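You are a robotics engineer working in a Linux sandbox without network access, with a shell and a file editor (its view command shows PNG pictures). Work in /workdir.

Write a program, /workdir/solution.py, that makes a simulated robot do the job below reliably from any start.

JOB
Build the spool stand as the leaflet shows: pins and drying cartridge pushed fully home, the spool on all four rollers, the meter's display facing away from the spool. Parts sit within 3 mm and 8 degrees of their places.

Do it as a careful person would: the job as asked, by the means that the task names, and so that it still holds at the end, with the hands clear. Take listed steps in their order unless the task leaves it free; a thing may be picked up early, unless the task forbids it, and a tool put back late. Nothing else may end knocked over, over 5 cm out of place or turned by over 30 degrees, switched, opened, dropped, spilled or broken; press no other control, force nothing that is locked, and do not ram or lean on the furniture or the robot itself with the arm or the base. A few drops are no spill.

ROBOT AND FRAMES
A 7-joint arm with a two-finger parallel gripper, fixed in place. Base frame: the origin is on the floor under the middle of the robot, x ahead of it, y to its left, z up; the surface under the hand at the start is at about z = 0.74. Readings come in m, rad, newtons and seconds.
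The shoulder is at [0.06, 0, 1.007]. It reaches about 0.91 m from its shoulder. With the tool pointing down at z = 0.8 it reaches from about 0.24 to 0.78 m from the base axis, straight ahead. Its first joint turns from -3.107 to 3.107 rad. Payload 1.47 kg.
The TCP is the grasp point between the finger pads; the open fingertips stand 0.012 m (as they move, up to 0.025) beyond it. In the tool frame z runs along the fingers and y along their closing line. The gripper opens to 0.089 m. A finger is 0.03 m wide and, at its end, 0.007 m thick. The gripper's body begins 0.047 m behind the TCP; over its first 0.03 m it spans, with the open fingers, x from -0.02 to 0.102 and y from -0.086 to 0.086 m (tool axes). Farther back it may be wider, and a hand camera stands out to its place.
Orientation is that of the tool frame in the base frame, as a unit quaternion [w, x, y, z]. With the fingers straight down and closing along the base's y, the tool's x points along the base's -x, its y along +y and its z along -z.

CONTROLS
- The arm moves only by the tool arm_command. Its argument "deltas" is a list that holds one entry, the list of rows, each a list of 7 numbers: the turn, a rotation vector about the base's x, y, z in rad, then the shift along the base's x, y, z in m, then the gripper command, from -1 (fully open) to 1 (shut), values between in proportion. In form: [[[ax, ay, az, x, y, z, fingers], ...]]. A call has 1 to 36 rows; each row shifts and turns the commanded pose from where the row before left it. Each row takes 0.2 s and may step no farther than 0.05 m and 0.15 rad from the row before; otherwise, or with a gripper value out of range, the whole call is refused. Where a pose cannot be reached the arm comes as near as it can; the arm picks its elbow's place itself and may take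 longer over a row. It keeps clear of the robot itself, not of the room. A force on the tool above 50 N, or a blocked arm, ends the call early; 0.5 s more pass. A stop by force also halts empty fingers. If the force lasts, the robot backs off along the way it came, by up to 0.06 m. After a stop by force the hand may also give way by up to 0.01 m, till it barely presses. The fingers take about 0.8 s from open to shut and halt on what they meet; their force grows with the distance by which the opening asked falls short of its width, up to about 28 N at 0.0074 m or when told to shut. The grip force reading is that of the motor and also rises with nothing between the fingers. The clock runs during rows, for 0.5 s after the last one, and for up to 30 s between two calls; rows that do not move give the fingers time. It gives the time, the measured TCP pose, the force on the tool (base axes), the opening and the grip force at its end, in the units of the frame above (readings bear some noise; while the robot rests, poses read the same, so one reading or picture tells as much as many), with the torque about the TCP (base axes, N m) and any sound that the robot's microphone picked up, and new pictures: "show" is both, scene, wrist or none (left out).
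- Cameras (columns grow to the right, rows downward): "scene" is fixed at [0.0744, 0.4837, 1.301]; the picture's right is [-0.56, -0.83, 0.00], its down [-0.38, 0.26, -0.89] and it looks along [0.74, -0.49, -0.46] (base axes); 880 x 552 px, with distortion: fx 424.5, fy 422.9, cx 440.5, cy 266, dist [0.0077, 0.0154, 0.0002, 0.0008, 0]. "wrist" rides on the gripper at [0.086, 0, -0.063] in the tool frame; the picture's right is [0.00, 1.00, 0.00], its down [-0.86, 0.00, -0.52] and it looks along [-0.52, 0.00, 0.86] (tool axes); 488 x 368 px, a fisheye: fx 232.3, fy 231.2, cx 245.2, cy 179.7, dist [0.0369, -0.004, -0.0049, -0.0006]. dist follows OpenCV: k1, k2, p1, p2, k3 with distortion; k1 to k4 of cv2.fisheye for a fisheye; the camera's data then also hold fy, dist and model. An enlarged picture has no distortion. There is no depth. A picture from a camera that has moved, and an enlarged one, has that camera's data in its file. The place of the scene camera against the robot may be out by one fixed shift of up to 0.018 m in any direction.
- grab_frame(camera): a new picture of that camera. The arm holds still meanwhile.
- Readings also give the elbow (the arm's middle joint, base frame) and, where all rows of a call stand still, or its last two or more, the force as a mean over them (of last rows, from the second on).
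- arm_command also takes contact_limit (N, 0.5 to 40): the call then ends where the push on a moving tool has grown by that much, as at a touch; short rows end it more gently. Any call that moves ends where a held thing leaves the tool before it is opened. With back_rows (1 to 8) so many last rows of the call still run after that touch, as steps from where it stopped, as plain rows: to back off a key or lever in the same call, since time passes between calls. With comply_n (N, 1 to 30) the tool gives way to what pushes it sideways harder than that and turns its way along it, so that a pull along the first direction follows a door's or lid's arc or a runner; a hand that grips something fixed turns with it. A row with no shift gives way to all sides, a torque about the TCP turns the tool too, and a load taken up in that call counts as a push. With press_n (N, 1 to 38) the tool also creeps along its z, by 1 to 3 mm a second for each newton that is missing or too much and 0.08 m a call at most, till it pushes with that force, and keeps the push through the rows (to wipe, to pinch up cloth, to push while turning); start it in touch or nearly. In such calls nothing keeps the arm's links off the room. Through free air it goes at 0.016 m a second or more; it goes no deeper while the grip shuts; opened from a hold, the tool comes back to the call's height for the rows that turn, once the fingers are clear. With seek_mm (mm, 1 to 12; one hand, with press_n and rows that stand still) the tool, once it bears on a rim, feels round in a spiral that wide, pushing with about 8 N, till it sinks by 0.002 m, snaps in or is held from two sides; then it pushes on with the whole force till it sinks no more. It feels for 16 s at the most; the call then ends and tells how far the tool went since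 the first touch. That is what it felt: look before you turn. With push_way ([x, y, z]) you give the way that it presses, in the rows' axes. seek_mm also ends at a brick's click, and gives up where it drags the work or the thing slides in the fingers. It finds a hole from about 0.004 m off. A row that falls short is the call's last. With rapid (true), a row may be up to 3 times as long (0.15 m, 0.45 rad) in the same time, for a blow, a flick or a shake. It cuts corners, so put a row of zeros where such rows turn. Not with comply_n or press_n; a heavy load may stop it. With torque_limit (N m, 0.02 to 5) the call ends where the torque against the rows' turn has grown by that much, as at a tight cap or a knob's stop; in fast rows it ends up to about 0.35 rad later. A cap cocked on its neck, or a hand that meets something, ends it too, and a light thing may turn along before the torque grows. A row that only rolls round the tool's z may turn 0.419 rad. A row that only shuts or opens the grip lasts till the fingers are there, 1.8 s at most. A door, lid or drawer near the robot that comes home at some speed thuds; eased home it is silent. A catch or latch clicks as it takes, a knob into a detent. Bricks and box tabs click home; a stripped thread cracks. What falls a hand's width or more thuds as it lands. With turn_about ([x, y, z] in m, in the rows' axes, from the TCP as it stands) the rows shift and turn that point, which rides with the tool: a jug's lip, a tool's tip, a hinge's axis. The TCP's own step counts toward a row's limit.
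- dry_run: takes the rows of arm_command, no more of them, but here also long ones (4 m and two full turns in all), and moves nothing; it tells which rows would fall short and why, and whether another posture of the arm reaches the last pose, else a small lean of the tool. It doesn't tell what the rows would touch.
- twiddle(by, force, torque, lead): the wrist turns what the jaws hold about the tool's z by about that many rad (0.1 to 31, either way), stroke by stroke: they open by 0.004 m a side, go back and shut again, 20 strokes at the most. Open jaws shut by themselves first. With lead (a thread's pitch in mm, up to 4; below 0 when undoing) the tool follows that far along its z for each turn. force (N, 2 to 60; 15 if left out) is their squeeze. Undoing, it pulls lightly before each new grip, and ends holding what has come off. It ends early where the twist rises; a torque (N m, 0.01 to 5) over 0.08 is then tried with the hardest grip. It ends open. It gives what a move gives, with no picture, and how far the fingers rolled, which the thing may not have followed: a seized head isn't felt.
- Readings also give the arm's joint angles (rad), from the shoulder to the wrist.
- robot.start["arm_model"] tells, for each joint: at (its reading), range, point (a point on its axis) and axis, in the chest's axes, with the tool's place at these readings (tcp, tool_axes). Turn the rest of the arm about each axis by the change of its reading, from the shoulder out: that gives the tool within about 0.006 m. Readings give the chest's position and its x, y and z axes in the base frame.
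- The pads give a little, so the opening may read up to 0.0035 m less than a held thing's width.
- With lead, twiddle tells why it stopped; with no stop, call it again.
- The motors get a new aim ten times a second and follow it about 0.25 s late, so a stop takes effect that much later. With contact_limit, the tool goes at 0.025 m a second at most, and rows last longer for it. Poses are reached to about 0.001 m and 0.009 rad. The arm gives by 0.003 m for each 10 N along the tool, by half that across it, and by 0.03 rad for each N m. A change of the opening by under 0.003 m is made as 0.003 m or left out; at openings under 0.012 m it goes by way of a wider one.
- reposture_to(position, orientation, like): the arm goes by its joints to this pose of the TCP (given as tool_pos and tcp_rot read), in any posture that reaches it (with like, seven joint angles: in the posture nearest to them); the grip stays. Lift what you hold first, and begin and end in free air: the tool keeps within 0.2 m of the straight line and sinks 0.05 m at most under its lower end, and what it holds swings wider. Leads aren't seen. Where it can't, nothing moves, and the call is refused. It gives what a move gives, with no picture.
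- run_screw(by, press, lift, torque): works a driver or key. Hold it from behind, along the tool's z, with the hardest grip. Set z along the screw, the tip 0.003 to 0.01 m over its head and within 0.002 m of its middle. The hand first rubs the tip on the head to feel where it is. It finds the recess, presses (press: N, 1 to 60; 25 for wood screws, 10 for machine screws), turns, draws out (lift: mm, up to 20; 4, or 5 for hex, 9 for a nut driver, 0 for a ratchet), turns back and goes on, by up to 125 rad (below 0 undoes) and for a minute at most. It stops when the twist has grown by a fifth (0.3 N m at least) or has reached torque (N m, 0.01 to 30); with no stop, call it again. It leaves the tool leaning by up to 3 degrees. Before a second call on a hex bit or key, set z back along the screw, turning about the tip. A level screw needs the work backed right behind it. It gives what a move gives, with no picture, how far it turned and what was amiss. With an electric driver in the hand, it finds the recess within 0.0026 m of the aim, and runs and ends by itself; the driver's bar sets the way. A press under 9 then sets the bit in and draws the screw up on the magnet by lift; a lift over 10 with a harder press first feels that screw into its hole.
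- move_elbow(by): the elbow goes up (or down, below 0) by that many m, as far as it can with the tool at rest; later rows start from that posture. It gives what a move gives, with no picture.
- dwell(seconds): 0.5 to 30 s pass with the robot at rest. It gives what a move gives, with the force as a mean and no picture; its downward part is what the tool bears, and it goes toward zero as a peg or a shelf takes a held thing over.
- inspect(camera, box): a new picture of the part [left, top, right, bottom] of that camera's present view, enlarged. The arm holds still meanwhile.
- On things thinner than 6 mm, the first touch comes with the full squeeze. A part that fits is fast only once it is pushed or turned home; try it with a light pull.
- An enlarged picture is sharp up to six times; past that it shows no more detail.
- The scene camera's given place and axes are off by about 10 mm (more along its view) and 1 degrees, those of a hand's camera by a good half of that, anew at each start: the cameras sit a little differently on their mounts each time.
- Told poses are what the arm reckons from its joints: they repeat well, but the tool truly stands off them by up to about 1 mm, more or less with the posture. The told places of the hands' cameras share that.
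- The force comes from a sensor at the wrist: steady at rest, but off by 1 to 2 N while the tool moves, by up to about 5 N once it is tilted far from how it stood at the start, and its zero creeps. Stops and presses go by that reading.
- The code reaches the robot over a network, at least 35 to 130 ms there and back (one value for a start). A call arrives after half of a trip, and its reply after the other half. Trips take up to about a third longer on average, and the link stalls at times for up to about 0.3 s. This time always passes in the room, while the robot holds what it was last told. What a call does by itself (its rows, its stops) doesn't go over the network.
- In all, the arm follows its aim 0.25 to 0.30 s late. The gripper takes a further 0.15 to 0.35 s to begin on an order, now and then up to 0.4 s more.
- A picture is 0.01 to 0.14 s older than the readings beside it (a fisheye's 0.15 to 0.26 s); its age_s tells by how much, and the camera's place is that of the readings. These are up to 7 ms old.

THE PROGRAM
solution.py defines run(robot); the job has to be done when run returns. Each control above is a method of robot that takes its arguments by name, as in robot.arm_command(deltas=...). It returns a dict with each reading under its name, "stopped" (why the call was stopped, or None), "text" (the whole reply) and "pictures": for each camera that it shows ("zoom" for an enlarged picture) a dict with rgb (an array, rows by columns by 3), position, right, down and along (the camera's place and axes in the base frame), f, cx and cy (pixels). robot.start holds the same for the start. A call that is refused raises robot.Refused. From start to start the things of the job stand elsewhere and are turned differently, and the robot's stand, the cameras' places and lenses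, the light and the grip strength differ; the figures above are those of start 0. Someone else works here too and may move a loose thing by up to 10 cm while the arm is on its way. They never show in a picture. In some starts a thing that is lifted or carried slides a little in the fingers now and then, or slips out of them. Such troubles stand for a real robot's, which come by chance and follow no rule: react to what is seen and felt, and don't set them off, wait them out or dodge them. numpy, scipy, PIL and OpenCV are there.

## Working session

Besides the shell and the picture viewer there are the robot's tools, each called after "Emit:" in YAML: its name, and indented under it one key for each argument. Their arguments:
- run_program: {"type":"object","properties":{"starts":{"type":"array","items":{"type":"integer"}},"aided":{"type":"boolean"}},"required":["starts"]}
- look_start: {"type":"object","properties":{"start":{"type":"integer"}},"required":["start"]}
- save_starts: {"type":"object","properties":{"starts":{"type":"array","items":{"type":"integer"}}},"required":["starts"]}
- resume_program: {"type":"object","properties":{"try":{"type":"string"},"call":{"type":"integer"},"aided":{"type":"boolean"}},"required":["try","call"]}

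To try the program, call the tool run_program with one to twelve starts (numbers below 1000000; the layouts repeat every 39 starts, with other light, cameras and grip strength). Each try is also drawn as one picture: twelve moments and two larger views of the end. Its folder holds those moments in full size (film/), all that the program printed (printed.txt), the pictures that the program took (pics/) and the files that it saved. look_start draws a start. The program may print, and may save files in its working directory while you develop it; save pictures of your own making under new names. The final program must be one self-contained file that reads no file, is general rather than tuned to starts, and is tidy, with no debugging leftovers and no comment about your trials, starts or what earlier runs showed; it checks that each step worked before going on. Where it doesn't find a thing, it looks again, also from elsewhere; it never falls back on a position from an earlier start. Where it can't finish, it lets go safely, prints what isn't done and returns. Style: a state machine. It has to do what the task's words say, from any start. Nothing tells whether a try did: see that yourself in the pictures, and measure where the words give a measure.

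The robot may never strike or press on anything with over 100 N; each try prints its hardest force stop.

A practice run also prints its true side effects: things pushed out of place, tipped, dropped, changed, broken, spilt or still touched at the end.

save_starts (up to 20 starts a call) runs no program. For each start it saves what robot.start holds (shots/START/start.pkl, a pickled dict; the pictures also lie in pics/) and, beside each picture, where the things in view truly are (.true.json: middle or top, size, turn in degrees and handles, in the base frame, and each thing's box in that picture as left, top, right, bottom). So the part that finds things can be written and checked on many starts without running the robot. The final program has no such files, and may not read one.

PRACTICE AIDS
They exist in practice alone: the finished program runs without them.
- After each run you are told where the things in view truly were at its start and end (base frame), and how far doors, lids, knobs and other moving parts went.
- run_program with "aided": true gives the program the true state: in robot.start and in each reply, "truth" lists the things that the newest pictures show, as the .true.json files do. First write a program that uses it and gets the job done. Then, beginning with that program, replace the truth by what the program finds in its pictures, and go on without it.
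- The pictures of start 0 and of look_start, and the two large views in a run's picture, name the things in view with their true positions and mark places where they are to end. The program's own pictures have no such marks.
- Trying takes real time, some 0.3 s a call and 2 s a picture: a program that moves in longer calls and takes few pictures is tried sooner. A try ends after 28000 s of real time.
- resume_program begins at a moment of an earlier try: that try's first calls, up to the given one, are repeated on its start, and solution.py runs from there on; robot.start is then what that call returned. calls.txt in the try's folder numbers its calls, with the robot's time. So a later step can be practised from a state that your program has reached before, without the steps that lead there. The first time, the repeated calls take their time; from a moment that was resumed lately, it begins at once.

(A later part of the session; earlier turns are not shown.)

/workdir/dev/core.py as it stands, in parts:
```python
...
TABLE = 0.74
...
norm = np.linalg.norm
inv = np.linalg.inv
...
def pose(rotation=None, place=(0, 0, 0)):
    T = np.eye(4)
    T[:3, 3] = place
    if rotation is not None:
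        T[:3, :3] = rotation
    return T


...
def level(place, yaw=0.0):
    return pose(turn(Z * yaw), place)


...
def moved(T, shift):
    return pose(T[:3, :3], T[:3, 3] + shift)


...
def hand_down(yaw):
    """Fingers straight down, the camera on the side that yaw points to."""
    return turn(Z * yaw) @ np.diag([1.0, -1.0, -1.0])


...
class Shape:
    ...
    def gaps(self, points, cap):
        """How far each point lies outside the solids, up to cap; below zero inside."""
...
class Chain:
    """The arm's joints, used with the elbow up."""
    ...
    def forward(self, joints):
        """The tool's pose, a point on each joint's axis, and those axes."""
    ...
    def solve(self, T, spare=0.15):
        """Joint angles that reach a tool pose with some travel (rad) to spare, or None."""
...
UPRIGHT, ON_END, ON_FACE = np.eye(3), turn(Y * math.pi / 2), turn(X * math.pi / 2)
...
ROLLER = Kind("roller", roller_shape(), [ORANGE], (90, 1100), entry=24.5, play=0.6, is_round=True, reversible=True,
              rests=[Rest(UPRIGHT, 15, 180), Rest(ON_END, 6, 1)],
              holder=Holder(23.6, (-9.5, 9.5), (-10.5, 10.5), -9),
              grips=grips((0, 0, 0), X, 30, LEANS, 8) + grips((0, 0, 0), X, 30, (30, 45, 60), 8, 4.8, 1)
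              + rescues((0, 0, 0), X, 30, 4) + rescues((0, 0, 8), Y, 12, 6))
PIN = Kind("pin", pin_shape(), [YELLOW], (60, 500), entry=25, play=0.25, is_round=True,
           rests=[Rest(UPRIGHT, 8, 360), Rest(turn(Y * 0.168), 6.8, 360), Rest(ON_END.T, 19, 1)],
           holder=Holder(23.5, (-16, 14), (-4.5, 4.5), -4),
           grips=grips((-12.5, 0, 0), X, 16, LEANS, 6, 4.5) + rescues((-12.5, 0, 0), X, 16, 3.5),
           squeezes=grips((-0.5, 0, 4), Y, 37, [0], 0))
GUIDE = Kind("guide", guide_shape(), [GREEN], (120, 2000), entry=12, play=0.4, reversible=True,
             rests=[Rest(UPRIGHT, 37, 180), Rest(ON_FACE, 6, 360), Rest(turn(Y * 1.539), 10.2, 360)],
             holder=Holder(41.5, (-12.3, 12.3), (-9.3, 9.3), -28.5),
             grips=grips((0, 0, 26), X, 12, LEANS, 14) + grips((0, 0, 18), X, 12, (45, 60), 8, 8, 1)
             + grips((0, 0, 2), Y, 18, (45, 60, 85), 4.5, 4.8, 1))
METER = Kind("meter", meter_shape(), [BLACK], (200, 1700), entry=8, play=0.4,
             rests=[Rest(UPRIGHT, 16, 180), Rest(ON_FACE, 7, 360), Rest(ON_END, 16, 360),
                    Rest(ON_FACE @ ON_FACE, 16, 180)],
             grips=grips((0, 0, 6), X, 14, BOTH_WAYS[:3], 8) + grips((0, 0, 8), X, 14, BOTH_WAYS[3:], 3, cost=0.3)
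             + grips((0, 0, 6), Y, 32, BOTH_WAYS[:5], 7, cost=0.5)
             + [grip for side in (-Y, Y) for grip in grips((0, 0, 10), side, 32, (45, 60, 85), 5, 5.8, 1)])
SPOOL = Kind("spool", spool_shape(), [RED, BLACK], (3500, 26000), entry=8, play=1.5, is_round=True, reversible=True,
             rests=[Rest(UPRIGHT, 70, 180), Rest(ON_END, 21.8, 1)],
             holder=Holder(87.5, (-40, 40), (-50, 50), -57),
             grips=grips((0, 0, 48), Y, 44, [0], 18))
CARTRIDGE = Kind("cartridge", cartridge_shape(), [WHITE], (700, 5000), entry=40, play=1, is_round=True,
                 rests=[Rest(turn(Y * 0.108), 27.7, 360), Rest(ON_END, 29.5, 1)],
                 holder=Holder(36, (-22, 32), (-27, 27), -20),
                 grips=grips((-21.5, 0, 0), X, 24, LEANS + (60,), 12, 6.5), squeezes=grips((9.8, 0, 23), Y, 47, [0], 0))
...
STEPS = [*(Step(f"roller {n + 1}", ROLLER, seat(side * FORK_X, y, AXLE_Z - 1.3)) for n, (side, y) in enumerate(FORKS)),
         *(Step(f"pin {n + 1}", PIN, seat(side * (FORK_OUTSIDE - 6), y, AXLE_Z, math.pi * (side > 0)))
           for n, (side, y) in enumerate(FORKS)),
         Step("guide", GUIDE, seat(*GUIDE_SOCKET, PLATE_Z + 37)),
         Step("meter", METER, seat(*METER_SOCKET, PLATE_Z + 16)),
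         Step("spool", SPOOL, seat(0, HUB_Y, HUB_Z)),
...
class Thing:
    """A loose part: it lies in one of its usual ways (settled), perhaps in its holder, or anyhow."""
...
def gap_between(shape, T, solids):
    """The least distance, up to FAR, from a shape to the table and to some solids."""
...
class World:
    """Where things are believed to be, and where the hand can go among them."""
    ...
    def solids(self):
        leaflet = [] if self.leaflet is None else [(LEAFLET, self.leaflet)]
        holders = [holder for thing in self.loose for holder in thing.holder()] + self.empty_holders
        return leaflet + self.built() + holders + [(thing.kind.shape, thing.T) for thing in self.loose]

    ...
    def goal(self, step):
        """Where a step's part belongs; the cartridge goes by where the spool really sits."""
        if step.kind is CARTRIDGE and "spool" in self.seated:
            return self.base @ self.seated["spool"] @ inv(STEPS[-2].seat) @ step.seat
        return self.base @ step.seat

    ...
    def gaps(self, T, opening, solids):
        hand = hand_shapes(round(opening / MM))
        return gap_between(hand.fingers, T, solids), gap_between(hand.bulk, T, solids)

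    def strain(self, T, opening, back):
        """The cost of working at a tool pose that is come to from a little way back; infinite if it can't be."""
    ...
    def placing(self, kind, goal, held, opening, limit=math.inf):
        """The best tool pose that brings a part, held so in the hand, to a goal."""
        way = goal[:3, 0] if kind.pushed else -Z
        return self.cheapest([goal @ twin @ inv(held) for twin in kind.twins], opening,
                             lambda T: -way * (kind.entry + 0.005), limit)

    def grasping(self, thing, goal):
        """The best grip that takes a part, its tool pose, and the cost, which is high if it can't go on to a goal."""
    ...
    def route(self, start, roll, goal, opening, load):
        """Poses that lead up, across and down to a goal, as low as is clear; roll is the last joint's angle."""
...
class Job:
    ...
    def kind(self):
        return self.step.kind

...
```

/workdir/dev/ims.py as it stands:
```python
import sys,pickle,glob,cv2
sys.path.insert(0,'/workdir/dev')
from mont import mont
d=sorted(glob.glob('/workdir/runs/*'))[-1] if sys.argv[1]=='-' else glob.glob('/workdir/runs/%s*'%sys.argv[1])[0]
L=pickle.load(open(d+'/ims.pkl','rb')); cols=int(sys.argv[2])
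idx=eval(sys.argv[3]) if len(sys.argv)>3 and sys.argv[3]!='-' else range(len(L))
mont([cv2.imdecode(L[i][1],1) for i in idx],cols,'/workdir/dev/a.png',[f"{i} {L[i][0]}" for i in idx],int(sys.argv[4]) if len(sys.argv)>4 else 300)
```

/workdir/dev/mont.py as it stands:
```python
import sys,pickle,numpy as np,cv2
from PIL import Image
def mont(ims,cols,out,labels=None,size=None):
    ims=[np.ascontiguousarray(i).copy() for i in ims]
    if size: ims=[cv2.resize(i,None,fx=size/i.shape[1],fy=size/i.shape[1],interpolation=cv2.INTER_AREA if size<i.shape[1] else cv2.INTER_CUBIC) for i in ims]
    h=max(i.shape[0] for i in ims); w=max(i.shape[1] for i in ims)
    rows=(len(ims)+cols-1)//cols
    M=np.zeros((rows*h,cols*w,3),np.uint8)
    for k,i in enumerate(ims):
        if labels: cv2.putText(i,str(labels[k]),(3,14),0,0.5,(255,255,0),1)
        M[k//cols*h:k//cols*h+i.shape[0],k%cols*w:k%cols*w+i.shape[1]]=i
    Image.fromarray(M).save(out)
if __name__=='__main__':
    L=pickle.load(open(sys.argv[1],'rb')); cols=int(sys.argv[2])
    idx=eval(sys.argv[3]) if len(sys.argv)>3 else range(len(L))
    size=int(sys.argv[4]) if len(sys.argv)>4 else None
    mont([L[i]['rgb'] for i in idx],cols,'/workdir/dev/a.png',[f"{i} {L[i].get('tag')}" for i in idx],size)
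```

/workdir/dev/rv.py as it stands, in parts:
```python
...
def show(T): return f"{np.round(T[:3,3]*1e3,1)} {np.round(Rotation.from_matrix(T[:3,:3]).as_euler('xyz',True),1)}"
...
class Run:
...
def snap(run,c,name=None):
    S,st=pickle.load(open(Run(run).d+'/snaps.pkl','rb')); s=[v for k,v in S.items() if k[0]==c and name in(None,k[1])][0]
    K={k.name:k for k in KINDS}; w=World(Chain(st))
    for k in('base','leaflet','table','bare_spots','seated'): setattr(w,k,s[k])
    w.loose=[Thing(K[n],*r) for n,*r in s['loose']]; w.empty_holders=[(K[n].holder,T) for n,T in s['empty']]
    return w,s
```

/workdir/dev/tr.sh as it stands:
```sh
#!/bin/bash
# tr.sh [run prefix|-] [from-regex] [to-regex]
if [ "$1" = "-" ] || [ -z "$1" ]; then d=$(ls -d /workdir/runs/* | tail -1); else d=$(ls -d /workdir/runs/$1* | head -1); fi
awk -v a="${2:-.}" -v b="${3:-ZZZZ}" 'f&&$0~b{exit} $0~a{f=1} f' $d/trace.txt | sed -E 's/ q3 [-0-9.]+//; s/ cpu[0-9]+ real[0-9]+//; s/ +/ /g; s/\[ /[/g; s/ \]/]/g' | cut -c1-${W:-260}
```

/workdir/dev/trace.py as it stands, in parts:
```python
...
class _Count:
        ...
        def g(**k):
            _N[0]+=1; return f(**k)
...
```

```bash
cd /workdir; W=200 dev/tr.sh 024_start5 "choose pin 3" | head -90
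```

```text
== choose pin 3 c223
== reach pin 4 c223
 c224 t423 1 [404.4 472. 862.1] e [0.3 0.3 -0.2] 6 F [0.1, -0.4, -0.4] w28.3/0 q7 1.5 
 c225 t429 23 [481.1 108. 862.4] e [0.1 0.5 0.1] 3 F [0.0, 0.0, 0.1] w28.3/0 q7 -1.7 
 c226 t431 2 [480.9 107.9 832.9] e [-0.1 0.4 0.1] 3 F [0.0, -0.3, 0.1] w28.3/0 q7 -1.8 
 #122 refit pin [471.3 129.2 763.6] [-0. 0. 112.] d [-0.6 -0.5 0.1 -0. -0. -4.9] m1.75 s0.93 c0.97 seen0.99 = 1.42
== grasp pin 4 c227
 c228 t434 5 [480.4 107.4 782.7] e [0.1 0.5 -0.2] 5 F [-0.2, -0.5, 0.3] w28.3/0 q7 -1.9 
 c229 t436 1 [480.5 107.4 782.9] e [0.2 0.5 0.] 5 F [-0.1, -0.6, 0.2] w16.1/17 q7 -1.9 
 c230 t438 6 [480.9 107.3 822.9] e [0.6 0.4 0.] 6 F [0.0, -0.2, -0.2] w16.1/16 q7 -1.8 
== carry pin 4 c230 held [24. 0. 19.3] [180. 0. 0.]
== survey pin 4 c230 held [24. 0. 19.3] [180. 0. 0.]
 c231 t443 23 [152.4 477.7 1093.2] e [-0.9 0.9 -0.7] 7 F [0.0, -0.3, 0.2] w16.1/17 q7 -0.2 
 c233 t445 2 [152.7 476.4 1093.1] e [-0.6 -0.4 -0.7] 10 F [-0.3, -0.1, 0.3] w16.1/17 q7 0.1 
 c235 t448 10 [363. 344.2 1093.1] e [-0.1 -0.7 -0.7] 7 F [-0.4, 0.2, 0.0] w16.1/17 q7 0.1 
 c237 t451 10 [483.8 127.9 1093.6] e [-0.2 -0.7 -0.2] 2 F [-0.2, -0.1, 0.2] w16.1/17 q7 0.1 
 #123 find_base base [470.8 445.7 740.1] [0. 0. 47.] d [-8.6 20.9 0.1 -0. 0. -18.3] m1.28 s0.65 c0.80 seen1.00 = 1.05
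 leaflet [590. 510. 740.] [0. 0. -42.]
== carry pin 4 c238 held [24. 0. 19.3] [180. 0. 0.]
== survey pin 4 c238 held [24. 0. 19.3] [180. 0. 0.]
 c239 t457 16 [152.1 477. 1094.1] e [-1.2 0.2 0.3] 6 F [-0.1, -0.3, 0.1] w16.1/17 q7 0.1 
 c241 t460 10 [363. 344.5 1093.6] e [-0.1 -0.4 -0.2] 3 F [-0.5, 0.1, 0.0] w16.1/17 q7 0.1 
 c243 t463 10 [483.9 128.1 1093.5] e [-0.1 -0.5 -0.3] 6 F [-0.1, -0.1, -0.1] w16.1/17 q7 0.1 
 #127 find_base base [470.7 445.7 740.] [-0. 0. 46.4] d [-8.3 20.8 -0. -0.4 -0.3 76.9] m0.78 s0.66 c0.80 seen1.00 = 1.06
 leaflet [590. 510. 740.] [0. 0. -44.]
== carry pin 4 c244 held [24. 0. 19.3] [180. 0. 0.]
== survey pin 4 c244 held [24. 0. 19.3] [180. 0. 0.]
 c245 t470 21 [-45.2 498.6 1093.4] e [-0.7 -0.2 -0.4] 7 F [-0.1, -0.4, -0.5] w15.6/16 q7 0.0 
 c247 t473 9 [176.6 467.9 1093.9] e [-0.3 -0.6 0.1] 10 F [-0.3, -0.1, 0.3] w15.6/16 q7 0.1 
 c249 t475 9 [362.7 344.6 1093.3] e [-0.4 -0.3 -0.5] 5 F [-0.1, -0.3, 0.2] w15.6/17 q7 0.1 
 c251 t478 9 [476.4 151.5 1093.5] e [-0.6 -1.1 -0.3] 4 F [-0.4, -0.2, 0.0] w15.6/17 q7 0.1 
 c253 t480 9 [495.5 -70.8 1093.7] e [-0.4 -0.8 -0.1] 3 F [0.1, -0.2, 0.1] w15.6/17 q7 0.1 
 #131 find_base base [469.9 443.3 740.4] [-0. 0. 45.9] d [-8.2 27.2 0.4 -0.5 -0.3 68.8] m1.10 s0.73 c0.88 seen0.75 = 1.17
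 leaflet [590. 510. 740.] [0. 0. -44.]
== carry pin 4 c254 held [24. 0. 19.3] [180. 0. 0.]
== survey pin 4 c254 held [24. 0. 19.3] [180. 0. 0.]
 c255 t489 25 [-45.1 498.8 1093.4] e [-0.6 0. -0.4] 3 F [0.1, -0.5, -0.1] w15.6/16 q7 -0.2 
 c257 t491 2 [-45. 498.7 1093.6] e [-0.5 -0.1 -0.2] 3 F [0.2, -0.3, -0.2] w15.6/16 q7 0.0 
 c259 t494 9 [177.9 468.6 1094.] e [1. 0.1 0.2] 3 F [-0.1, -0.4, -0.2] w15.6/17 q7 0.1 
 c261 t496 9 [363.3 344.5 1093.5] e [0.2 -0.4 -0.3] 4 F [-0.3, -0.3, 0.2] w15.6/16 q7 0.1 
 c263 t499 9 [476.8 151.6 1093.9] e [-0.2 -1. 0.1] 4 F [-0.2, 0.0, 0.0] w15.6/17 q7 0.1 
 c265 t501 9 [495.9 -70.7 1093.4] e [0. -0.7 -0.4] 3 F [-0.1, -0.2, 0.1] w15.6/16 q7 0.2 
 #137 find_base base [470.6 443.1 740.3] [-0. 0. 45.9] d [-8.2 26.9 0.3 -0.5 -0.2 67.9] m1.00 s0.72 c0.88 seen0.77 = 1.16
 leaflet [590. 510. 740.] [0. 0. -44.]
== carry pin 4 c266 held [24. 0. 19.3] [180. 0. 0.]
== survey pin 4 c266 held [24. 0. 19.3] [180. 0. 0.]
 c267 t510 25 [-44.7 498.7 1093.8] e [-0.2 -0.1 0.] 6 F [0.1, -0.3, 0.0] w15.6/16 q7 -0.1 
 c269 t512 2 [-44.5 498.6 1094.2] e [0. -0.2 0.4] 8 F [0.2, -0.1, 0.3] w15.6/17 q7 0.1 
 c271 t515 9 [177.3 468.3 1094.1] e [0.4 -0.2 0.3] 7 F [-0.3, -0.3, -0.1] w15.6/17 q7 0.2 
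 c273 t517 9 [363.4 344.8 1094.3] e [0.3 -0.1 0.5] 3 F [-0.1, -0.4, 0.0] w15.6/16 q7 0.2 
 c275 t520 9 [476.9 151.9 1093.6] e [-0.1 -0.7 -0.2] 5 F [-0.3, -0.2, 0.2] w15.6/17 q7 0.2 
 c277 t522 9 [495.3 -70. 1093.8] e [-0.6 0. 0.] 4 F [0.2, -0.3, -0.1] w15.6/16 q7 0.3 
 #143 find_base base [469.5 442.8 740.3] [-0. 0. 46.] d [-8.2 27.2 0.3 -0.5 -0.3 70.] m1.07 s0.72 c0.88 seen0.77 = 1.16
 leaflet [590. 510. 740.] [0. 0. -44.]
== carry pin 4 c278 held [24. 0. 19.3] [180. 0. 0.]
== survey pin 4 c278 held [24. 0. 19.3] [180. 0. 0.]
 c279 t531 25 [-45. 499.3 1093.9] e [-0.5 0.5 0.1] 7 F [0.1, -0.5, 0.0] w15.6/17 q7 -0.0 
 c281 t533 9 [177.2 468.7 1093.3] e [0.3 0.2 -0.5] 5 F [-0.2, -0.3, 0.0] w15.6/17 q7 0.0 
 c283 t536 9 [362.9 344.2 1093.6] e [-0.2 -0.7 -0.2] 10 F [-0.1, -0.3, 0.0] w15.6/16 q7 0.1 
 c285 t538 9 [477.3 152.5 1094.] e [0.3 -0.1 0.2] 11 F [-0.1, -0.2, 0.1] w15.6/17 q7 0.1 
 c287 t541 9 [496.1 -70.1 1094.] e [0.2 -0.1 0.2] 8 F [-0.2, -0.3, 0.4] w15.6/16 q7 0.1 
 #149 find_base base [470.2 443.2 740.3] [-0. 0. 46.] d [-8. 26.8 0.3 -0.5 -0.2 69.6] m0.96 s0.74 c0.88 seen0.76 = 1.18
 leaflet [590. 510. 740.] [0. 0. -44.]
== carry pin 4 c288 held [24. 0. 19.3] [180. 0. 0.]
== survey pin 4 c288 held [24. 0. 19.3] [180. 0. 0.]
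== give_up pin 4 c288 held [24. 0. 19.3] [180. 0. 0.]
 c289 t547 14 [406.1 310.5 1093.4] e [0.1 0.5 -0.4] 11 F [0.0, -0.2, -0.1] w15.6/17 q7 0.7 
 c290 t560 9 [406. 310.3 787.3] e [0. 0.3 0.] 11 F [0.1, -0.6, 0.1] w15.6/17 q7 0.9 
 c291 t564 19 [405.8 310.3 767.4] e [-0.2 0.3 -0.1] 11 F [0.3, -0.9, 0.7] w15.6/17 q7 0.9 STOP
 c292 t565 1 [405.8 310.3 767.4] e [-0.2 0.3 -0.1] 11 F [0.3, -0.5, 0.1] w27.6/0 q7 0.9 
 c293 t567 6 [405.7 310. 817.6] e [-0.3 0. 0.1] 7 F [0.0, -0.4, 0.1] w27.6/0 q7 0.8 
== park pin 4 c293
 c294 t568 5 [405.6 310.1 967.9] e [-0.4 0.1 0.4] 7 F [0.0, -0.4, 0.1] w27.6/0 q7 0.7 
== report pin 4 c294
```

```bash
cd /workdir; W=200 dev/tr.sh 024_start14 "choose guide" | grep -v "^ c[0-9]* t[0-9]* [0-9]* .*w2[0-9].[0-9]/0" | head -70; python3 dev/ims.py 024_start0 2 "[123,124,125,126]" 600
```

```text
== choose guide c332
== reach meter c332
 #171 refit meter [518. 363.3 756.7] [0.2 -0.7 45.2] d [1. 1.1 -1.2 -1.8 -34.3 1.] m1.34 s0.88 c0.95 seen1.00 = 1.35
== grasp meter c337
 c339 t644 1 [517.7 362.9 779.6] e [-0.2 -0.1 -0.3] 6 F [0.4, 0.0, -0.5] w14.0/17 q7 -0.4 
 c340 t646 6 [517.9 363. 820.] e [0. 0. 0.1] 6 F [0.7, -0.2, -0.5] w14.0/17 q7 -0.3 
== carry meter c340 held [0. 0. 23.2] [180. 0. -0.]
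== set_down meter c340 held [0. 0. 23.2] [180. 0. -0.]
== give_up meter c340 held [0. 0. 23.2] [180. 0. -0.]
 c341 t661 9 [279.7 399.4 820.3] e [-0.3 -0.6 0.4] 9 F [0.4, -0.1, -0.5] w14.0/18 q7 0.9 
 c342 t662 2 [280.2 399.3 799.1] e [0.2 -0.7 -0.1] 4 F [0.4, -0.2, -0.6] w14.0/18 q7 0.9 
 c343 t665 19 [280.1 400.5 779.8] e [0.1 0.5 0.] 4 F [0.6, -0.2, -0.3] w14.0/18 q7 0.9 STOP
== park meter c345
== report meter c346
```

View /workdir/dev/a.png

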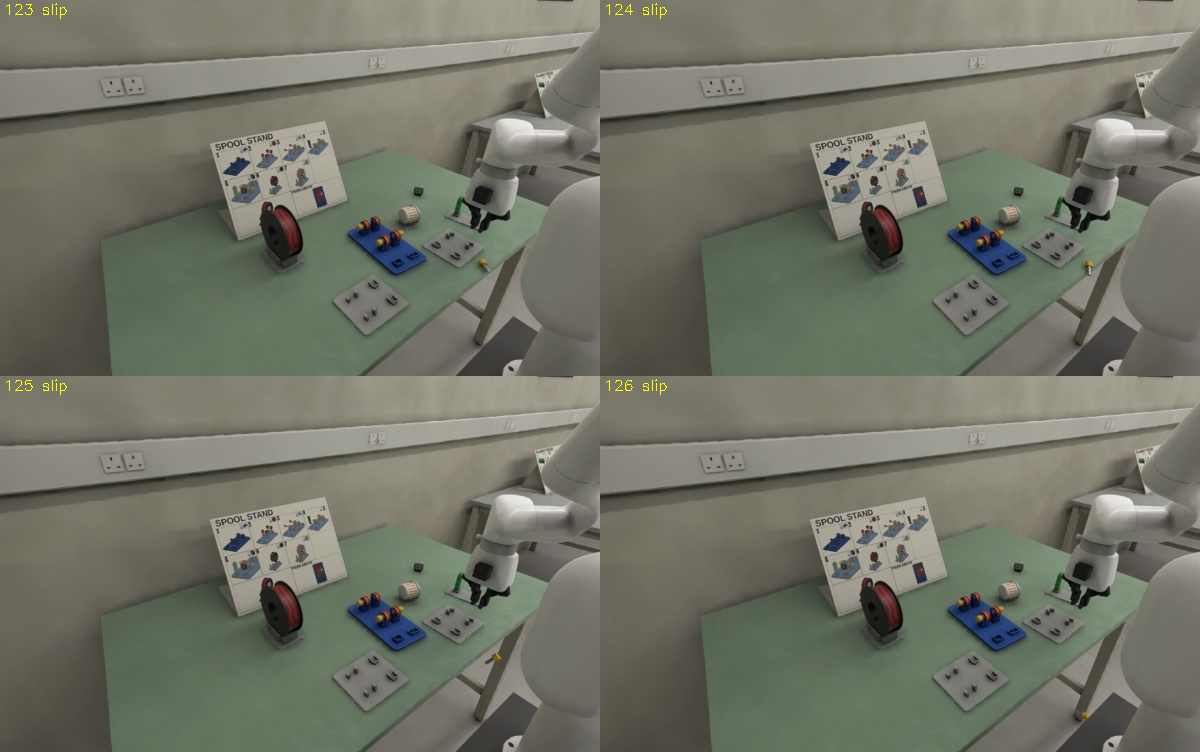

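```bash
cd /workdir; W=200 dev/tr.sh 024_start14 "reach roller 3" "align roller 3" | head -50; grep -l "left the tool" runs/*/trace.txt; for f in $(grep -l "left the tool" runs/*/trace.txt); do echo $f; grep -B2 "left the tool" $f | cut -c1-150; done
```

```text
== reach roller 3 c93
 c94 t216 1 [380.8 584.4 846.2] e [-0.3 -0.4 -0.5] 7 F [-0.4, 0.1, -0.6] w42.1/0 q7 -1.3 
 c95 t222 26 [364.9 332.9 846.] e [-0.9 -0. -0.7] 7 F [-0.2, 0.1, -0.6] w42.1/0 q7 1.5 
 c96 t224 2 [365.5 332.4 829.7] e [-0.3 -0.5 -0.8] 6 F [-0.2, -0.1, -0.6] w42.1/0 q7 1.4 
 #47 refit roller [365.1 333.7 763.6] [0. -0. 139.4] d [-0.7 0.7 -0. 0. 0. 67.7] m1.21 s0.92 c1.00 seen0.92 = 1.42
== grasp roller 3 c97
 c98 t227 6 [364.6 333.1 779.6] e [-0.5 -0.6 -0.9] 4 F [0.1, -0.2, -0.2] w42.1/0 q7 1.4 
 c99 t228 1 [364.7 333.2 779.8] e [-0.4 -0.5 -0.7] 4 F [0.0, 0.0, -0.1] w29.7/18 q7 1.4 
 c100 t230 6 [365.2 333.8 819.9] e [0.1 0.1 -0.6] 4 F [-0.1, 0.2, -0.6] w29.7/18 q7 1.4 
== carry roller 3 c100 held [0. 0. 16.9] [-180. -0. 180.]
 c101 t233 26 [363.7 398.2 848.] e [0.1 -0.7 -0.9] 6 F [-0.1, 0.0, -0.6] w27.3/0 q7 0.3 STOP stopped in row 11: the held thing left the tool; the commanded pose is now the measured one
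 slip pic 48 None
 slip pic 49 None
 slip pic 50 None
 slip pic 51 None
== lost roller 3 c105 held [0. 0. 16.9] [-180. -0. 180.]
 c106 t234 1 [363.5 398.3 848.] e [-0.1 -0.6 -0.9] 7 F [-0.3, -0.3, -0.4] w42.4/0 q7 0.3 
 c107 t235 2 [363.9 398.2 877.9] e [0.3 -0.7 -1.] 7 F [0.0, -0.2, -0.4] w42.4/0 q7 0.3 
== survey roller 3 c107
 c108 t240 20 [55.6 528.6 1093.] e [-0.5 -0.5 -0.8] 9 F [0.8, -0.1, 0.4] w42.4/0 q7 0.4 
 c110 t243 10 [303.8 436.8 1093.2] e [0.9 -0.6 -0.6] 10 F [0.1, -0.2, 0.4] w42.4/0 q7 0.4 
 c112 t245 10 [475.6 237.7 1092.4] e [0.1 -0.9 -1.4] 4 F [-0.2, -0.3, 0.0] w42.4/0 q7 0.5 
 #52 find_base base [387.9 560.6 739.7] [0. 0. 139.5] d [-0.3 16.5 -0.3 -0.3 -0. 26.2] m1.38 s0.80 c0.95 seen1.00 = 1.27
 leaflet [540. 690. 740.] [0. 0. -52.]
 c114 t251 12 [334.8 449.5 1092.7] e [-0.3 -0.3 -1.1] 6 F [0.0, -0.1, -0.5] w42.4/0 q7 0.1 
 c115 t258 6 [335.3 448.7 918.1] e [0.2 -1.1 -1.] 7 F [-0.3, 0.4, -0.4] w42.4/0 q7 0.0 
 #56 identify roller [307.6 408.6 746.] [-125.2 90. -121.2] d [0.3 0. -0. -0. 0. 0.] m1.84 s0.85 c1.00 seen1.00 = 1.35
 settled True stored False others [(np.float64(0.75), 15), (np.float64(0.73), 15), (np.float64(0.6), 24), (np.float64(0.59), 24)]
== choose roller 3 c116
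== reach roller 3 c116
 c117 t263 1 [335.3 448.7 918.3] e [0.2 -1.1 -0.8] 7 F [-0.3, 0.3, -0.3] w42.4/0 q7 0.0 
 c118 t267 15 [167.1 641.5 918.1] e [0.1 -0.3 -1.] 9 F [-0.2, -0.2, 0.1] w42.4/0 q7 -0.9 
 c119 t271 4 [166.8 641. 828.4] e [-0.2 -0.8 -1.1] 10 F [-0.4, -0.1, -0.1] w42.4/0 q7 -0.8 
 #57 refit roller [174.9 650.3 763.5] [0. 0. 136.9] d [-0.1 0.1 -0. -0.1 -0.1 72.7] m1.20 s0.92 c1.00 seen0.92 = 1.42
== grasp roller 3 c120
 c121 t274 6 [173.1 647.2 779.4] e [0.2 -1. -0.8] 8 F [-0.1, 0.0, -0.1] w42.4/0 q7 -0.8 
 c122 t276 1 [173.2 647.3 779.3] e [0.3 -0.9 -0.9] 8 F [-0.1, 0.0, 0.0] w29.7/17 q7 -0.8 
 c123 t278 6 [173.4 647.9 819.4] e [0.5 -0.3 -0.8] 8 F [-0.1, -0.2, -0.3] w29.7/16 q7 -0.8 
== carry roller 3 c123 held [0. -0. 16.9] [-170. -0. -0.]
 c124 t280 9 [361.6 495.8 848.1] e [0.3 -1.3 -0.8] 8 F [-0.4, 0.2, -0.4] w29.7/17 q7 -1.4 
 #58 sight_held roller [361.6 495.7 831.4] [10.1 0.1 139.4] d [-0. 0. 0.2 2.5 2.9 -0.] m1.41 s0.83 c0.83 seen0.96 = 1.24
 #59 sight_base base [388.4 559.4 740.1] [0. -0. 139.7] d [0.7 -0.5 0.1 0.2 0.4 -0.7] m1.57 s0.83 c0.95 seen0.69 = 1.31
runs/021_start0/trace.txt
runs/022_start2/trace.txt
runs/022_start5/trace.txt
runs/024_start0/trace.txt
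runs/024_start14/trace.txt
runs/021_start0/trace.txt
  c94 t223 6 [330.6  57.8 820.9] e [-0.3  0.2  0.5] 5 F [-0.2, 0.3, -0.6] w30.0 q3 0.0 q7 -1.4 
== carry roller 3 c94 cpu51 real228 held [ 0.  -0.  16.9] [-180.    0.    0.]
  c95 t228 26 [474.4 -22.5 848.2] e [ 0.  -0.1 -0.4] 7 F [-0.7, 0.3, -0.8] w0.0 q3 0.1 q7 0.6 STOP stopped in row 18: the held thing left the tool; th
runs/022_start2/trace.txt
  c61 t145 6 [116.3 508.5 821. ] e [-0.1  0.1  0.8] 0 F [0.4, 0.5, -0.5] w29.6 q3 0.0 q7 -0.9 
== carry roller 1 c61 cpu33 real134 held [ 0.   0.  16.9] [-180.   -0.   -0.]
  c62 t150 25 [254.9 494.  849. ] e [-0.5 -0.   0.4] 7 F [-0.1, 0.1, -0.5] w0.0 q3 -0.4 q7 1.1 STOP stopped in row 19: the held thing left the tool; t
runs/022_start5/trace.txt
  c152 t290 6 [217.5 359.2 823. ] e [ 0.4 -0.1  0.1] 9 F [-0.4, -0.4, -0.3] w16.1 q3 -0.3 q7 1.5 
== carry pin 2 c152 cpu43 real282 held [24.  -0.  19.3] [180.   0.   0.]
  c153 t293 20 [333.5 406.6 851.2] e [-0.  -0.6 -0.6] 6 F [-0.5, -0.4, 0.0] w0.0 q3 -0.4 q7 1.8 STOP stopped in row 8: the held thing left the tool; t
--
   leaflet [590. 510. 740.] [  0.   0. -44.]
== carry pin 4 c243 cpu61 real463 held [24.   0.  19.3] [180.   0.   0.]
  c244 t464 41 [ 398.   347.5 1094.3] e [-0.1  0.4  0.5] 5 F [0.2, -0.3, -0.1] w0.0 q3 0.2 q7 -2.4 STOP heard: thud stopped in row 34: the held thing 
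runs/024_start0/trace.txt
  c222 t430 6 [ 334.2 -290.1  782. ] e [-0.1 -0.6 -0.5] 6 F [-0.6, -0.2, -0.3] w28.3/0 q3 -0.4 q7 0.6 
  c223 t432 1 [ 334.2 -290.   782. ] e [-0.1 -0.5 -0.5] 6 F [-0.4, -0.1, -0.4] w16.1/16 q3 -0.4 q7 0.6 
  c224 t434 6 [ 334.9 -290.2  822.4] e [ 0.6 -0.7 -0.1] 5 F [-0.5, -0.3, -0.5] w12.7/0 q3 -0.4 q7 0.7 STOP stopped in row 6: the held thing left the t
runs/024_start14/trace.txt
  c100 t230 6 [365.2 333.8 819.9] e [ 0.1  0.1 -0.6] 4 F [-0.1, 0.2, -0.6] w29.7/18 q3 -0.5 q7 1.4 
== carry roller 3 c100 cpu49 real207 held [ 0.   0.  16.9] [-180.   -0.  180.]
  c101 t233 26 [363.7 398.2 848. ] e [ 0.1 -0.7 -0.9] 6 F [-0.1, 0.0, -0.6] w27.3/0 q3 -0.3 q7 0.3 STOP stopped in row 11: the held thing left the too
```

```bash
cd /workdir
cat > dev/t11.py <<'E'
import sys; sys.path.insert(0,'/workdir/dev')
from rv import *
import time
w,s=snap('024_start5',230,'carry'); step=[x for x in STEPS if x.name==s['step']][0]
home,c=w.placing(PIN,w.goal(step),s['held'],.028); print(show(home),c,w.chain.solve(home))
way=w.goal(step)[:3,0]; g=moved(home,Z*.025-way*(PIN.entry+.008)); print(show(g),w.chain.solve(g,.03),w.gaps(g,.016,w.solids()),gap_between(PIN.shape,g@s['held'],w.solids()))
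print(show(s['aim']),s['joints'],w.gaps(s['aim'],.016,w.solids()))
t=time.time(); print(w.route(s['aim'],s['joints'][6],g,.016,(PIN.shape,s['held'])) is None,time.time()-t)
for sh,T in w.solids():
    a=w.gaps(g,.016,[(sh,T)])
    if min(a)<.019: print(len(sh.points),show(T),a)
print('--- 14')
w,s=snap('024_start14',340,'carry'); step=[x for x in STEPS if x.name==s['step']][0]
T=w.goal(step)@inv(s['held']); print(show(T),[w.chain.solve(n,.0) for n in (T,moved(T,Z*.05))],w.gaps(T,.026,w.solids()),w.strain(T,.026,Z*.013))
w2,s2=snap('024_start14',332,'reach'); th=[t for t in w2.loose if t.kind is METER][0]; g,T2,c=w2.grasping(th,w2.goal(step)); print(show(inv(g.T)),g.opening,c,show(th.T))
E
python3 dev/t11.py
```

```text
[453.6 533.7 801.7] [-160.   -0. -133.] 0.7141048676586718 [ 1.04  0.92  0.    1.15 -0.37  1.17 -2.75]
[476.1 557.8 826.7] [-160.   -0. -133.] None (np.float64(0.02), np.float64(0.02)) 0.014008508979699756
[480.3 106.9 822.9] [180.  -0. 112.] [ 0.78  0.14 -0.53  2.36  0.11  0.67 -1.79] (0.02, np.float64(0.02))
True 5.626678466796875e-05
--- 14
[415.2 636.9 790.7] [180.    0.  139.5] [None, None] (np.float64(0.006615830412009246), np.float64(0.02)) inf
[ 0.  -0.  23.2] [180.   0.   0.] 0.026000000000000002 20.015454989732167 [517.  362.2 757.9] [ 1.6  0.6 45.2]
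```

```bash
cd /workdir; head -c 900 dev/t8.py; echo ----; cat dev/t4.py | head -40; ls shots/14 shots/14/pics; python3 - <<'E'
import json,glob
for f in glob.glob('/workdir/shots/14/pics/*.true.json'):
    d=json.load(open(f)); print(f, str(d)[:700])
E
```

```text
from rv import *
R=Run('020')
def guide(p):
    h,c,r,hole,top,foot,fc=p
    eye=lathe([(-h,r-c),(-h+c,r),(h-c,r),(h,r-c)])[:,[1,0,2]]+[0,0,26]
    lines=[(ring(hole,s*h,16)[:,[1,0,2]]+[0,0,26],Y*s) for s in(-1,1)]
    post=np.vstack([box((-9,9),(-6,6),(foot+fc,top)),box((-9+fc,9-fc),(-6+fc,6-fc),(foot,))])
    return Shape([(GREEN,post),(GREEN,eye)],lines)
def cost(shape,cases,kind):
    tot=[]
    for v,T,others,sl in cases:
        f=Fit(v,shape,T,doubt(kind,T,*sl),others).polish(); tot.append(f.sharp)
    return tot
def opt(make,p,steps,cases,kind):
    p=np.array(p,float); best=cost(make(p),cases,kind); print(p,np.array(best))
    for it in range(2):
        for i,s in enumerate(steps):
            for d in (s,-s):
                while True:
                    q=p.copy(); q[i]+=d
                    try: c=cost(make(q),cases,kind)
                    except Exception: break
      ----
from fitdims import *
A=[]
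for r in('007','008','010'):
    A+=[p for p in pickle.load(open(f'/workdir/runs/{r}_start0/log.pkl','rb')) if p['rgb'].shape[1]==488]
Rm=Rot.from_matrix([p['tR'].T@cam(p)[:3,:3] for p in A]); m=Rm.mean(); print(np.round(m.as_matrix().T,5), np.std((m.inv()*Rm).as_rotvec(),0))
Rm=m.as_matrix(); t=np.array([(cam(p)[:3,:3]@Rm.T).T@(p['position']-p['tp']) for p in A]); print(t.mean(0),t.std(0))
a=math.atan2(-Rm[0,2],Rm[2,2]); print(a,np.degrees(a))
MOUNT=pose(np.array([[0,-math.cos(a),-math.sin(a)],[1,0,0],[0,-math.sin(a),math.cos(a)]]),[0.0862,0,-0.0638])
L=pickle.load(open('/workdir/runs/010_start0/log.pkl','rb'))[12:]
_,_,cal,_=pickle.load(open('/workdir/dev/s3.pkl','rb'))
DF=dict(a=15.,t=6.5,l=39.,r=3.,tip=0.,y=0.,bt=12.5,bz=6.,bw=8.,pt=2.)
def tipz(w): return 12.3-42.04+math.sqrt(55**2-(35.465-(88.8-w)/2)**2)
ims=[]
for k in range(0,16,2):
    w=L[k]['opening']*1e3
    def fingers(d):
        g=type('o',(),d); z=tipz(w)+g.tip; S=[]
        for s in(-1,1):
            y=w/2+g.y; o=rrect(2*g.a,g.l,g.r,0,3)
            S.append((BLACK,np.vstack([np.c_[o[:,0],np.full(len(o),s*yy),o[:,1]+z-g.l/2] for yy in(y,y+g.t)])))
            S.append((BLACK,box((-g.bw,g.bw),(s*(y+g.t-1),s*(y+g.bt)),(z-g.l,z-g.bz))))
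        return Shape(S,[],1.)
    V=[]
    for p in L[k:k+2]:
        q=dict(p); q.update(position=MOUNT[:3,3],right=MOUNT[:3,0],down=MOUNT[:3,1],along=MOUNT[:3,2]); V.append(q)
    D,T,_,off=joint(V,fingers,DF,['tip','y','t','bt','bz'],np.eye(4),[1],cal,False,[1.5,1,1,1,.7,.7,.5,.5],viewsig=(1e-6,1e-6),verbose=False)
    print(round(w,1),{k:round(float(v),2) for k,v in D.items()},np.round(T[:3,3]*1e3,2))
    ims+=[overlay(p,cam(p)@twist(cal),[(fingers(D),T)],1) for p in V]
mont([ims[i] for i in(0,1,4,5,10,11,14,15)],4,'a.png')
shots/14:
pics
start.pkl

shots/14/pics:
000_scene.json
000_scene.png
000_scene.true.json
000_wrist.json
000_wrist.png
000_wrist.true.json
/workdir/shots/14/pics/000_wrist.true.json {'time_s': 0.0, 'things': [{'name': 'roller stand base', 'centre': [0.387, 0.56, 0.766], 'size': [0.12, 0.2, 0.052], 'yaw': 140.0, 'tilt': 0, 'foot_top_z': [0.74, 0.792], 'box': [294, 43, 401, 159]}, {'name': 'orange roller', 'centre': [0.136, 0.61, 0.764], 'size': [0.03, 0.03, 0.012], 'yaw': 47.0, 'tilt': 90, 'foot_top_z': [0.749, 0.779], 'box': [379, -33, 407, -7]}, {'name': 'yellow axle pin', 'centre': [0.085, 0.657, 0.764], 'size': [0.016, 0.016, 0.038], 'yaw': 137.0, 'tilt': 90, 'foot_top_z': [0.756, 0.772], 'box': [396, -51, 431, -20]}, {'name': 'orange roller', 'centre': [0.174, 0.651, 0.764], 'size': [0.03, 0.03, 0.012], 'yaw': 47.0, 'tilt': 90, 'foot_top_z': [0.749, 0.779], 'box': [
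/workdir/shots/14/pics/000_scene.true.json {'time_s': 0.0, 'things': [{'name': 'roller stand base', 'centre': [0.387, 0.56, 0.766], 'size': [0.12, 0.2, 0.052], 'yaw': 140.0, 'tilt': 0, 'foot_top_z': [0.74, 0.792], 'box': [429, 278, 556, 383]}, {'name': 'orange roller', 'centre': [0.136, 0.61, 0.764], 'size': [0.03, 0.03, 0.012], 'yaw': 47.0, 'tilt': 90, 'foot_top_z': [0.749, 0.779], 'box': [464, 478, 488, 506]}, {'name': 'yellow axle pin', 'centre': [0.085, 0.657, 0.764], 'size': [0.016, 0.016, 0.038], 'yaw': 137.0, 'tilt': 90, 'foot_top_z': [0.756, 0.772], 'box': [424, 529, 452, 555]}, {'name': 'orange roller', 'centre': [0.174, 0.651, 0.764], 'size': [0.03, 0.03, 0.012], 'yaw': 47.0, 'tilt': 90, 'foot_top_z': [0.749, 0.779], 'box':
```

```bash
cd /workdir; cat > dev/lay.py <<'E'
import sys,json; sys.path.insert(0,'/workdir/dev')
from rv import *
NM={'orange roller':ROLLER,'yellow axle pin':PIN,'small red spool':SPOOL,'white drying cartridge':CARTRIDGE,'green filament guide':GUIDE,'damp meter':METER}
def truth(k):
    L=[]
    for f in sorted(glob.glob(f'/workdir/shots/{k}/pics/*.true.json')):
        for t in json.load(open(f))['things']:
            if not any(t['name']==u['name'] and t['centre']==u['centre'] for u in L): L.append(t)
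    return L
def world(k):
    st=pickle.load(open(f'/workdir/shots/{k}/start.pkl','rb')); w=World(Chain(st))
    for t in truth(k):
        c,y=np.array(t['centre']),math.radians(t['yaw'])
        if t['name']=='roller stand base': w.base=level((*c[:2],TABLE),y)
        elif t['name']=='leaflet': w.leaflet=level((*c[:2],TABLE),y); w.lf=t
        elif t['name'] in NM:
            K=NM[t['name']]
            if K is METER and t['tilt']>45: w.loose.append(Thing(K,level(c,y)@pose(ON_END),True)); continue
            w.loose.append(Thing(K,level(c,y+(math.pi/2 if K is ROLLER else 0)),True,bool(K.holder)))
    return w
if __name__=='__main__':
    for k in (0,5,14,32):
        w=world(k); print(k,len(w.loose),getattr(w,'lf',None))
        for t in w.loose: print('  ',t.kind.name,show(t.T))
    for r in('024_start0','024_start5','024_start14','024_start32'):
        S,_=pickle.load(open(Run(r).d+'/snaps.pkl','rb')); s=[v for k,v in S.items() if k[1]=='choose'][0]; print(r,show(s['leaflet']))
        for n,T,*_ in s['loose']: print('  ',n,show(T))
E
python3 dev/lay.py > /tmp/o; (head -52 /tmp/o | cut -c1-230) | paste - <(tail -52 /tmp/o) | sed -E 's/ +/ /g'
```

```text
0 12 None	024_start0 [730. 50. 740.] [ 0. 0. -92.]
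 roller [330. 58. 764.] [ 0. 0. 91.]	 spool [600.2 187.7 827.2] [ 0. 0. 92.2]
 pin [329. 127. 764.] [ 0. 0. 91.]	 cartridge [ 505.1 -228.2 776. ] [ 0. 0. 73.4]
 roller [386. 58. 764.] [ 0. 0. 91.]	 roller [ 387.2 -194.5 763.6] [ 0. 0. 92.1]
 pin [385. 127. 764.] [ 0. 0. 91.]	 roller [387.1 58.1 763.6] [-0. 0. 91.1]
 roller [ 331. -196. 764.] [ 0. 0. 92.]	 roller [ 331.1 -196.6 763.6] [ 0. 0. 92.1]
 pin [ 333. -265. 764.] [ 0. 0. 92.]	 roller [330.9 57.5 763.6] [-0. -0. 91.1]
 roller [ 387. -194. 764.] [ 0. 0. 92.]	 pin [ 389. -263.6 763.5] [ 0. -0. 92.4]
 pin [ 389. -263. 764.] [ 0. 0. 92.]	 pin [ 333.2 -265.4 763.5] [ 0. -0. 92.4]
 spool [600. 188. 828.] [ 0. 0. -91.]	 pin [386.1 127.4 763.5] [ 0. -0. -89.2]
 cartridge [ 505. -227. 776.] [ 0. 0. 73.]	 pin [330.1 126.2 763.5] [ 0. -0. -89.2]
 guide [ 441. -385. 782.] [ 0. 0. -79.]	 guide [ 442. -386.6 781.5] [ -0. -0. 101.4]
 meter [ 600. -402. 756.] [ 0. 0. -148.]	 meter [ 600.1 -402.8 756. ] [ 0. 0. -147.7]
5 12 None	024_start5 [590. 510. 740.] [ 0. 0. -44.]
 roller [304. 328. 764.] [ 0. 0. 161.]	 spool [326.4 576.4 827.2] [ 0. 0. 161.4]
 pin [239. 351. 764.] [ 0. 0. 160.]	 cartridge [645.5 315.4 775.9] [ 0. 0. 170.3]
 roller [323. 380. 764.] [ 0. 0. 161.]	 roller [324. 380.1 763.6] [ 0. 0. 160.5]
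 pin [258. 404. 764.] [ 0. 0. 160.]	 roller [304.7 327.5 763.6] [ 0. 0. 160.5]
 roller [446. 194. 764.] [ 0. 0. 111.]	 roller [446.2 194.3 763.6] [ -0. -0. 112.1]
 pin [472. 130. 764.] [ 0. 0. 112.]	 roller [498.5 214.4 763.6] [ -0. 0. 112.1]
 roller [498. 215. 764.] [ 0. 0. 111.]	 pin [258.9 403.4 763.5] [ -0. -0. -19.7]
 pin [524. 151. 764.] [ 0. 0. 112.]	 pin [239.7 350.8 763.5] [ -0. -0. -19.6]
 spool [325. 577. 828.] [ 0. 0. -21.]	 pin [471.9 129.7 763.5] [ -0. -0. 112.2]
 cartridge [645. 316. 776.] [ 0. 0. 170.]	 pin [524.3 150.5 763.5] [ -0. -0. 112.2]
 guide [590. 17. 782.] [ 0. 0. -58.]	 guide [590.7 16.6 781.5] [ -0. -0. 122.]
 meter [709. 160. 756.] [ 0. 0. 35.]	 meter [709.5 159.3 756.1] [-0. 0. 36.2]
14 12 None	024_start14 [540. 690. 740.] [ 0. 0. -52.]
 roller [136. 610. 764.] [ 0. 0. 137.]	 spool [229.8 764. 827.5] [ 0. -0. 131.6]
 pin [ 85. 657. 764.] [ 0. 0. 137.]	 cartridge [573.1 515.2 775.9] [ -0. 0. 137.4]
 roller [174. 651. 764.] [ 0. 0. 137.]	 roller [137. 609.1 763.6] [ -0. 0. 137.]
 pin [123. 698. 764.] [ 0. 0. 137.]	 roller [174.9 650.2 763.6] [ 0. 0. 136.7]
 roller [366. 334. 764.] [ 0. 0. 139.]	 roller [402.4 375.6 763.6] [ 0. 0. 139.6]
 pin [418. 289. 764.] [ 0. 0. 140.]	 roller [365.8 332.9 763.6] [ 0. 0. 139.5]
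 roller [402. 377. 764.] [ 0. 0. 139.]	 pin [ 85.7 656.2 763.5] [ -0. -0. -42.9]
 pin [454. 332. 764.] [ 0. 0. 140.]	 pin [124.2 697.6 763.5] [ 0. -0. -43.4]
 spool [229. 765. 828.] [ 0. 0. -51.]	 pin [417.9 288.6 763.5] [ -0. -0. 139.7]
 cartridge [573. 516. 776.] [ 0. 0. 138.]	 pin [454.3 331.3 763.5] [ -0. -0. 139.8]
 guide [634. 372. 782.] [ 0. 0. -27.]	 guide [634.4 371. 781.5] [ 0. -0. 153.]
 meter [517. 364. 756.] [ 0. 0. 45.]	 meter [517. 362.2 757.9] [ 1.6 0.6 45.2]
32 12 None	024_start32 [640. 600. 740.] [ 0. 0. -34.]
 roller [121. 557. 764.] [ 0. 0. 136.]	 spool [310. 769.1 825.9] [ 0. -0.4 136. ]
 pin [ 72. 605. 764.] [ 0. 0. 135.]	 cartridge [606.7 471.3 775.9] [ -0. 0. 111.]
 roller [161. 597. 764.] [ 0. 0. 136.]	 roller [121.1 557. 763.6] [ 0. -0. 135.2]
 pin [111. 645. 764.] [ 0. 0. 135.]	 roller [442.1 374.1 763.6] [ -0. 0. 106.1]
 roller [442. 374. 764.] [ 0. 0. 106.]	 roller [160.8 597. 763.6] [ 0. -0. 135.2]
 pin [461. 308. 764.] [ 0. 0. 106.]	 roller [496.2 390.2 763.5] [ 0. 0. 106.1]
 roller [496. 390. 764.] [ 0. 0. 106.]	 pin [515.3 323.5 763.4] [ 0. -0. 106.3]
 pin [515. 323. 764.] [ 0. 0. 106.]	 pin [ 71.8 605.3 763.5] [ -0. -0. -45.1]
 spool [310. 769. 828.] [ 0. 0. -46.]	 pin [110.7 645.2 763.4] [ 0. 0. -44.7]
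 cartridge [607. 470. 776.] [ 0. 0. 111.]	 pin [461.4 307.5 763.5] [ 0. -0. 106.3]
 guide [558. 217. 782.] [ 0. 0. -17.]	 guide [558. 217.2 781.5] [ -0. -0. 162.8]
 meter [256. 398. 756.] [ 0. 0. -22.]	 meter [255.6 397.5 755.6] [ -0. 0. -22.5]
```

```bash
cd /workdir; cat > dev/t11.py <<'E'
import sys; sys.path.insert(0,'/workdir/dev')
from rv import *
w,s=snap('024_start5',230,'carry'); c=w.chain
print(c.limits.T, c.shoulder)
for q4 in (0,.1,.2,.3,.4,.5,.6,.8,1,1.15,1.5):
    T,p,a=c.forward(np.array([0,.9,0,q4,0,1.2,0])); print(q4,np.round([norm(p[k]-c.shoulder) for k in (3,4,5,6)],3))
T,p,a=c.forward(np.array([0,0,0,0,0,0,0.])); print(p*1e3,a,show(T),sep='\n')
c.within_reach=lambda T:True
for r in np.arange(.72,.81,.01):
    j=c.solve(pose(hand_down(0),(r,0,.8)),0); print(round(r,2),j, None if j is None else norm(c.forward(j)[1][4]-c.shoulder))
E
python3 dev/t11.py
```

```text
[[-3.05 -2.02 -3.05 -0.05 -3.05 -1.66 -3.05]
 [ 3.05  2.06  3.05  3.16  3.05  3.11  3.05]] [ 0.06 -0.    1.01]
0 [0.3  0.64 0.64 0.74]
0.1 [0.3  0.64 0.64 0.74]
0.2 [0.3  0.65 0.65 0.75]
0.3 [0.3  0.65 0.65 0.75]
0.4 [0.3  0.65 0.65 0.74]
0.5 [0.3  0.65 0.65 0.74]
0.6 [0.3  0.65 0.65 0.73]
0.8 [0.3  0.64 0.64 0.72]
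1 [0.3  0.62 0.62 0.69]
1.15 [0.3  0.6  0.6  0.67]
1.5 [0.3  0.55 0.55 0.6 ]
[[  59.9    -0.09 1007.1 ]
 [  59.9    -0.09 1007.1 ]
 [  59.89   -0.04 1300.1 ]
 [ 112.47   -0.06 1300.12]
 [  35.     -0.11 1642.57]
 [  35.     -0.11 1642.57]
 [ -41.03   -0.05 1739.56]]
[[ 0.  0.  1.]
 [-0.  1.  0.]
 [-0. -0.  1.]
 [-0.  1.  0.]
 [-0.  0.  1.]
 [-0.  1.  0.]
 [-0. -0.  1.]]
[ -41.    -0.1 1889.4] [  -0.    0. -180.]
0.72 [-0.    0.84  0.    1.3   0.    1.01 -0.  ] 0.5850655175651409
0.73 [-0.    0.88  0.    1.22  0.    1.04 -0.  ] 0.5947971194815617
0.74 [-0.    0.92  0.    1.15  0.    1.07 -0.  ] 0.6043768954068293
0.75 [-0.    0.98  0.    1.05  0.    1.12 -0.  ] 0.6153046476122733
0.76 [-0.    1.03  0.    0.94  0.    1.16 -0.  ] 0.6251416519380294
0.77 [-0.    1.1   0.    0.82  0.    1.22 -0.  ] 0.63462076308048
0.78 [-0.    1.21  0.    0.62  0.    1.31 -0.  ] 0.644857634030995
0.79 None None
0.8 None None
0.81 None None
```

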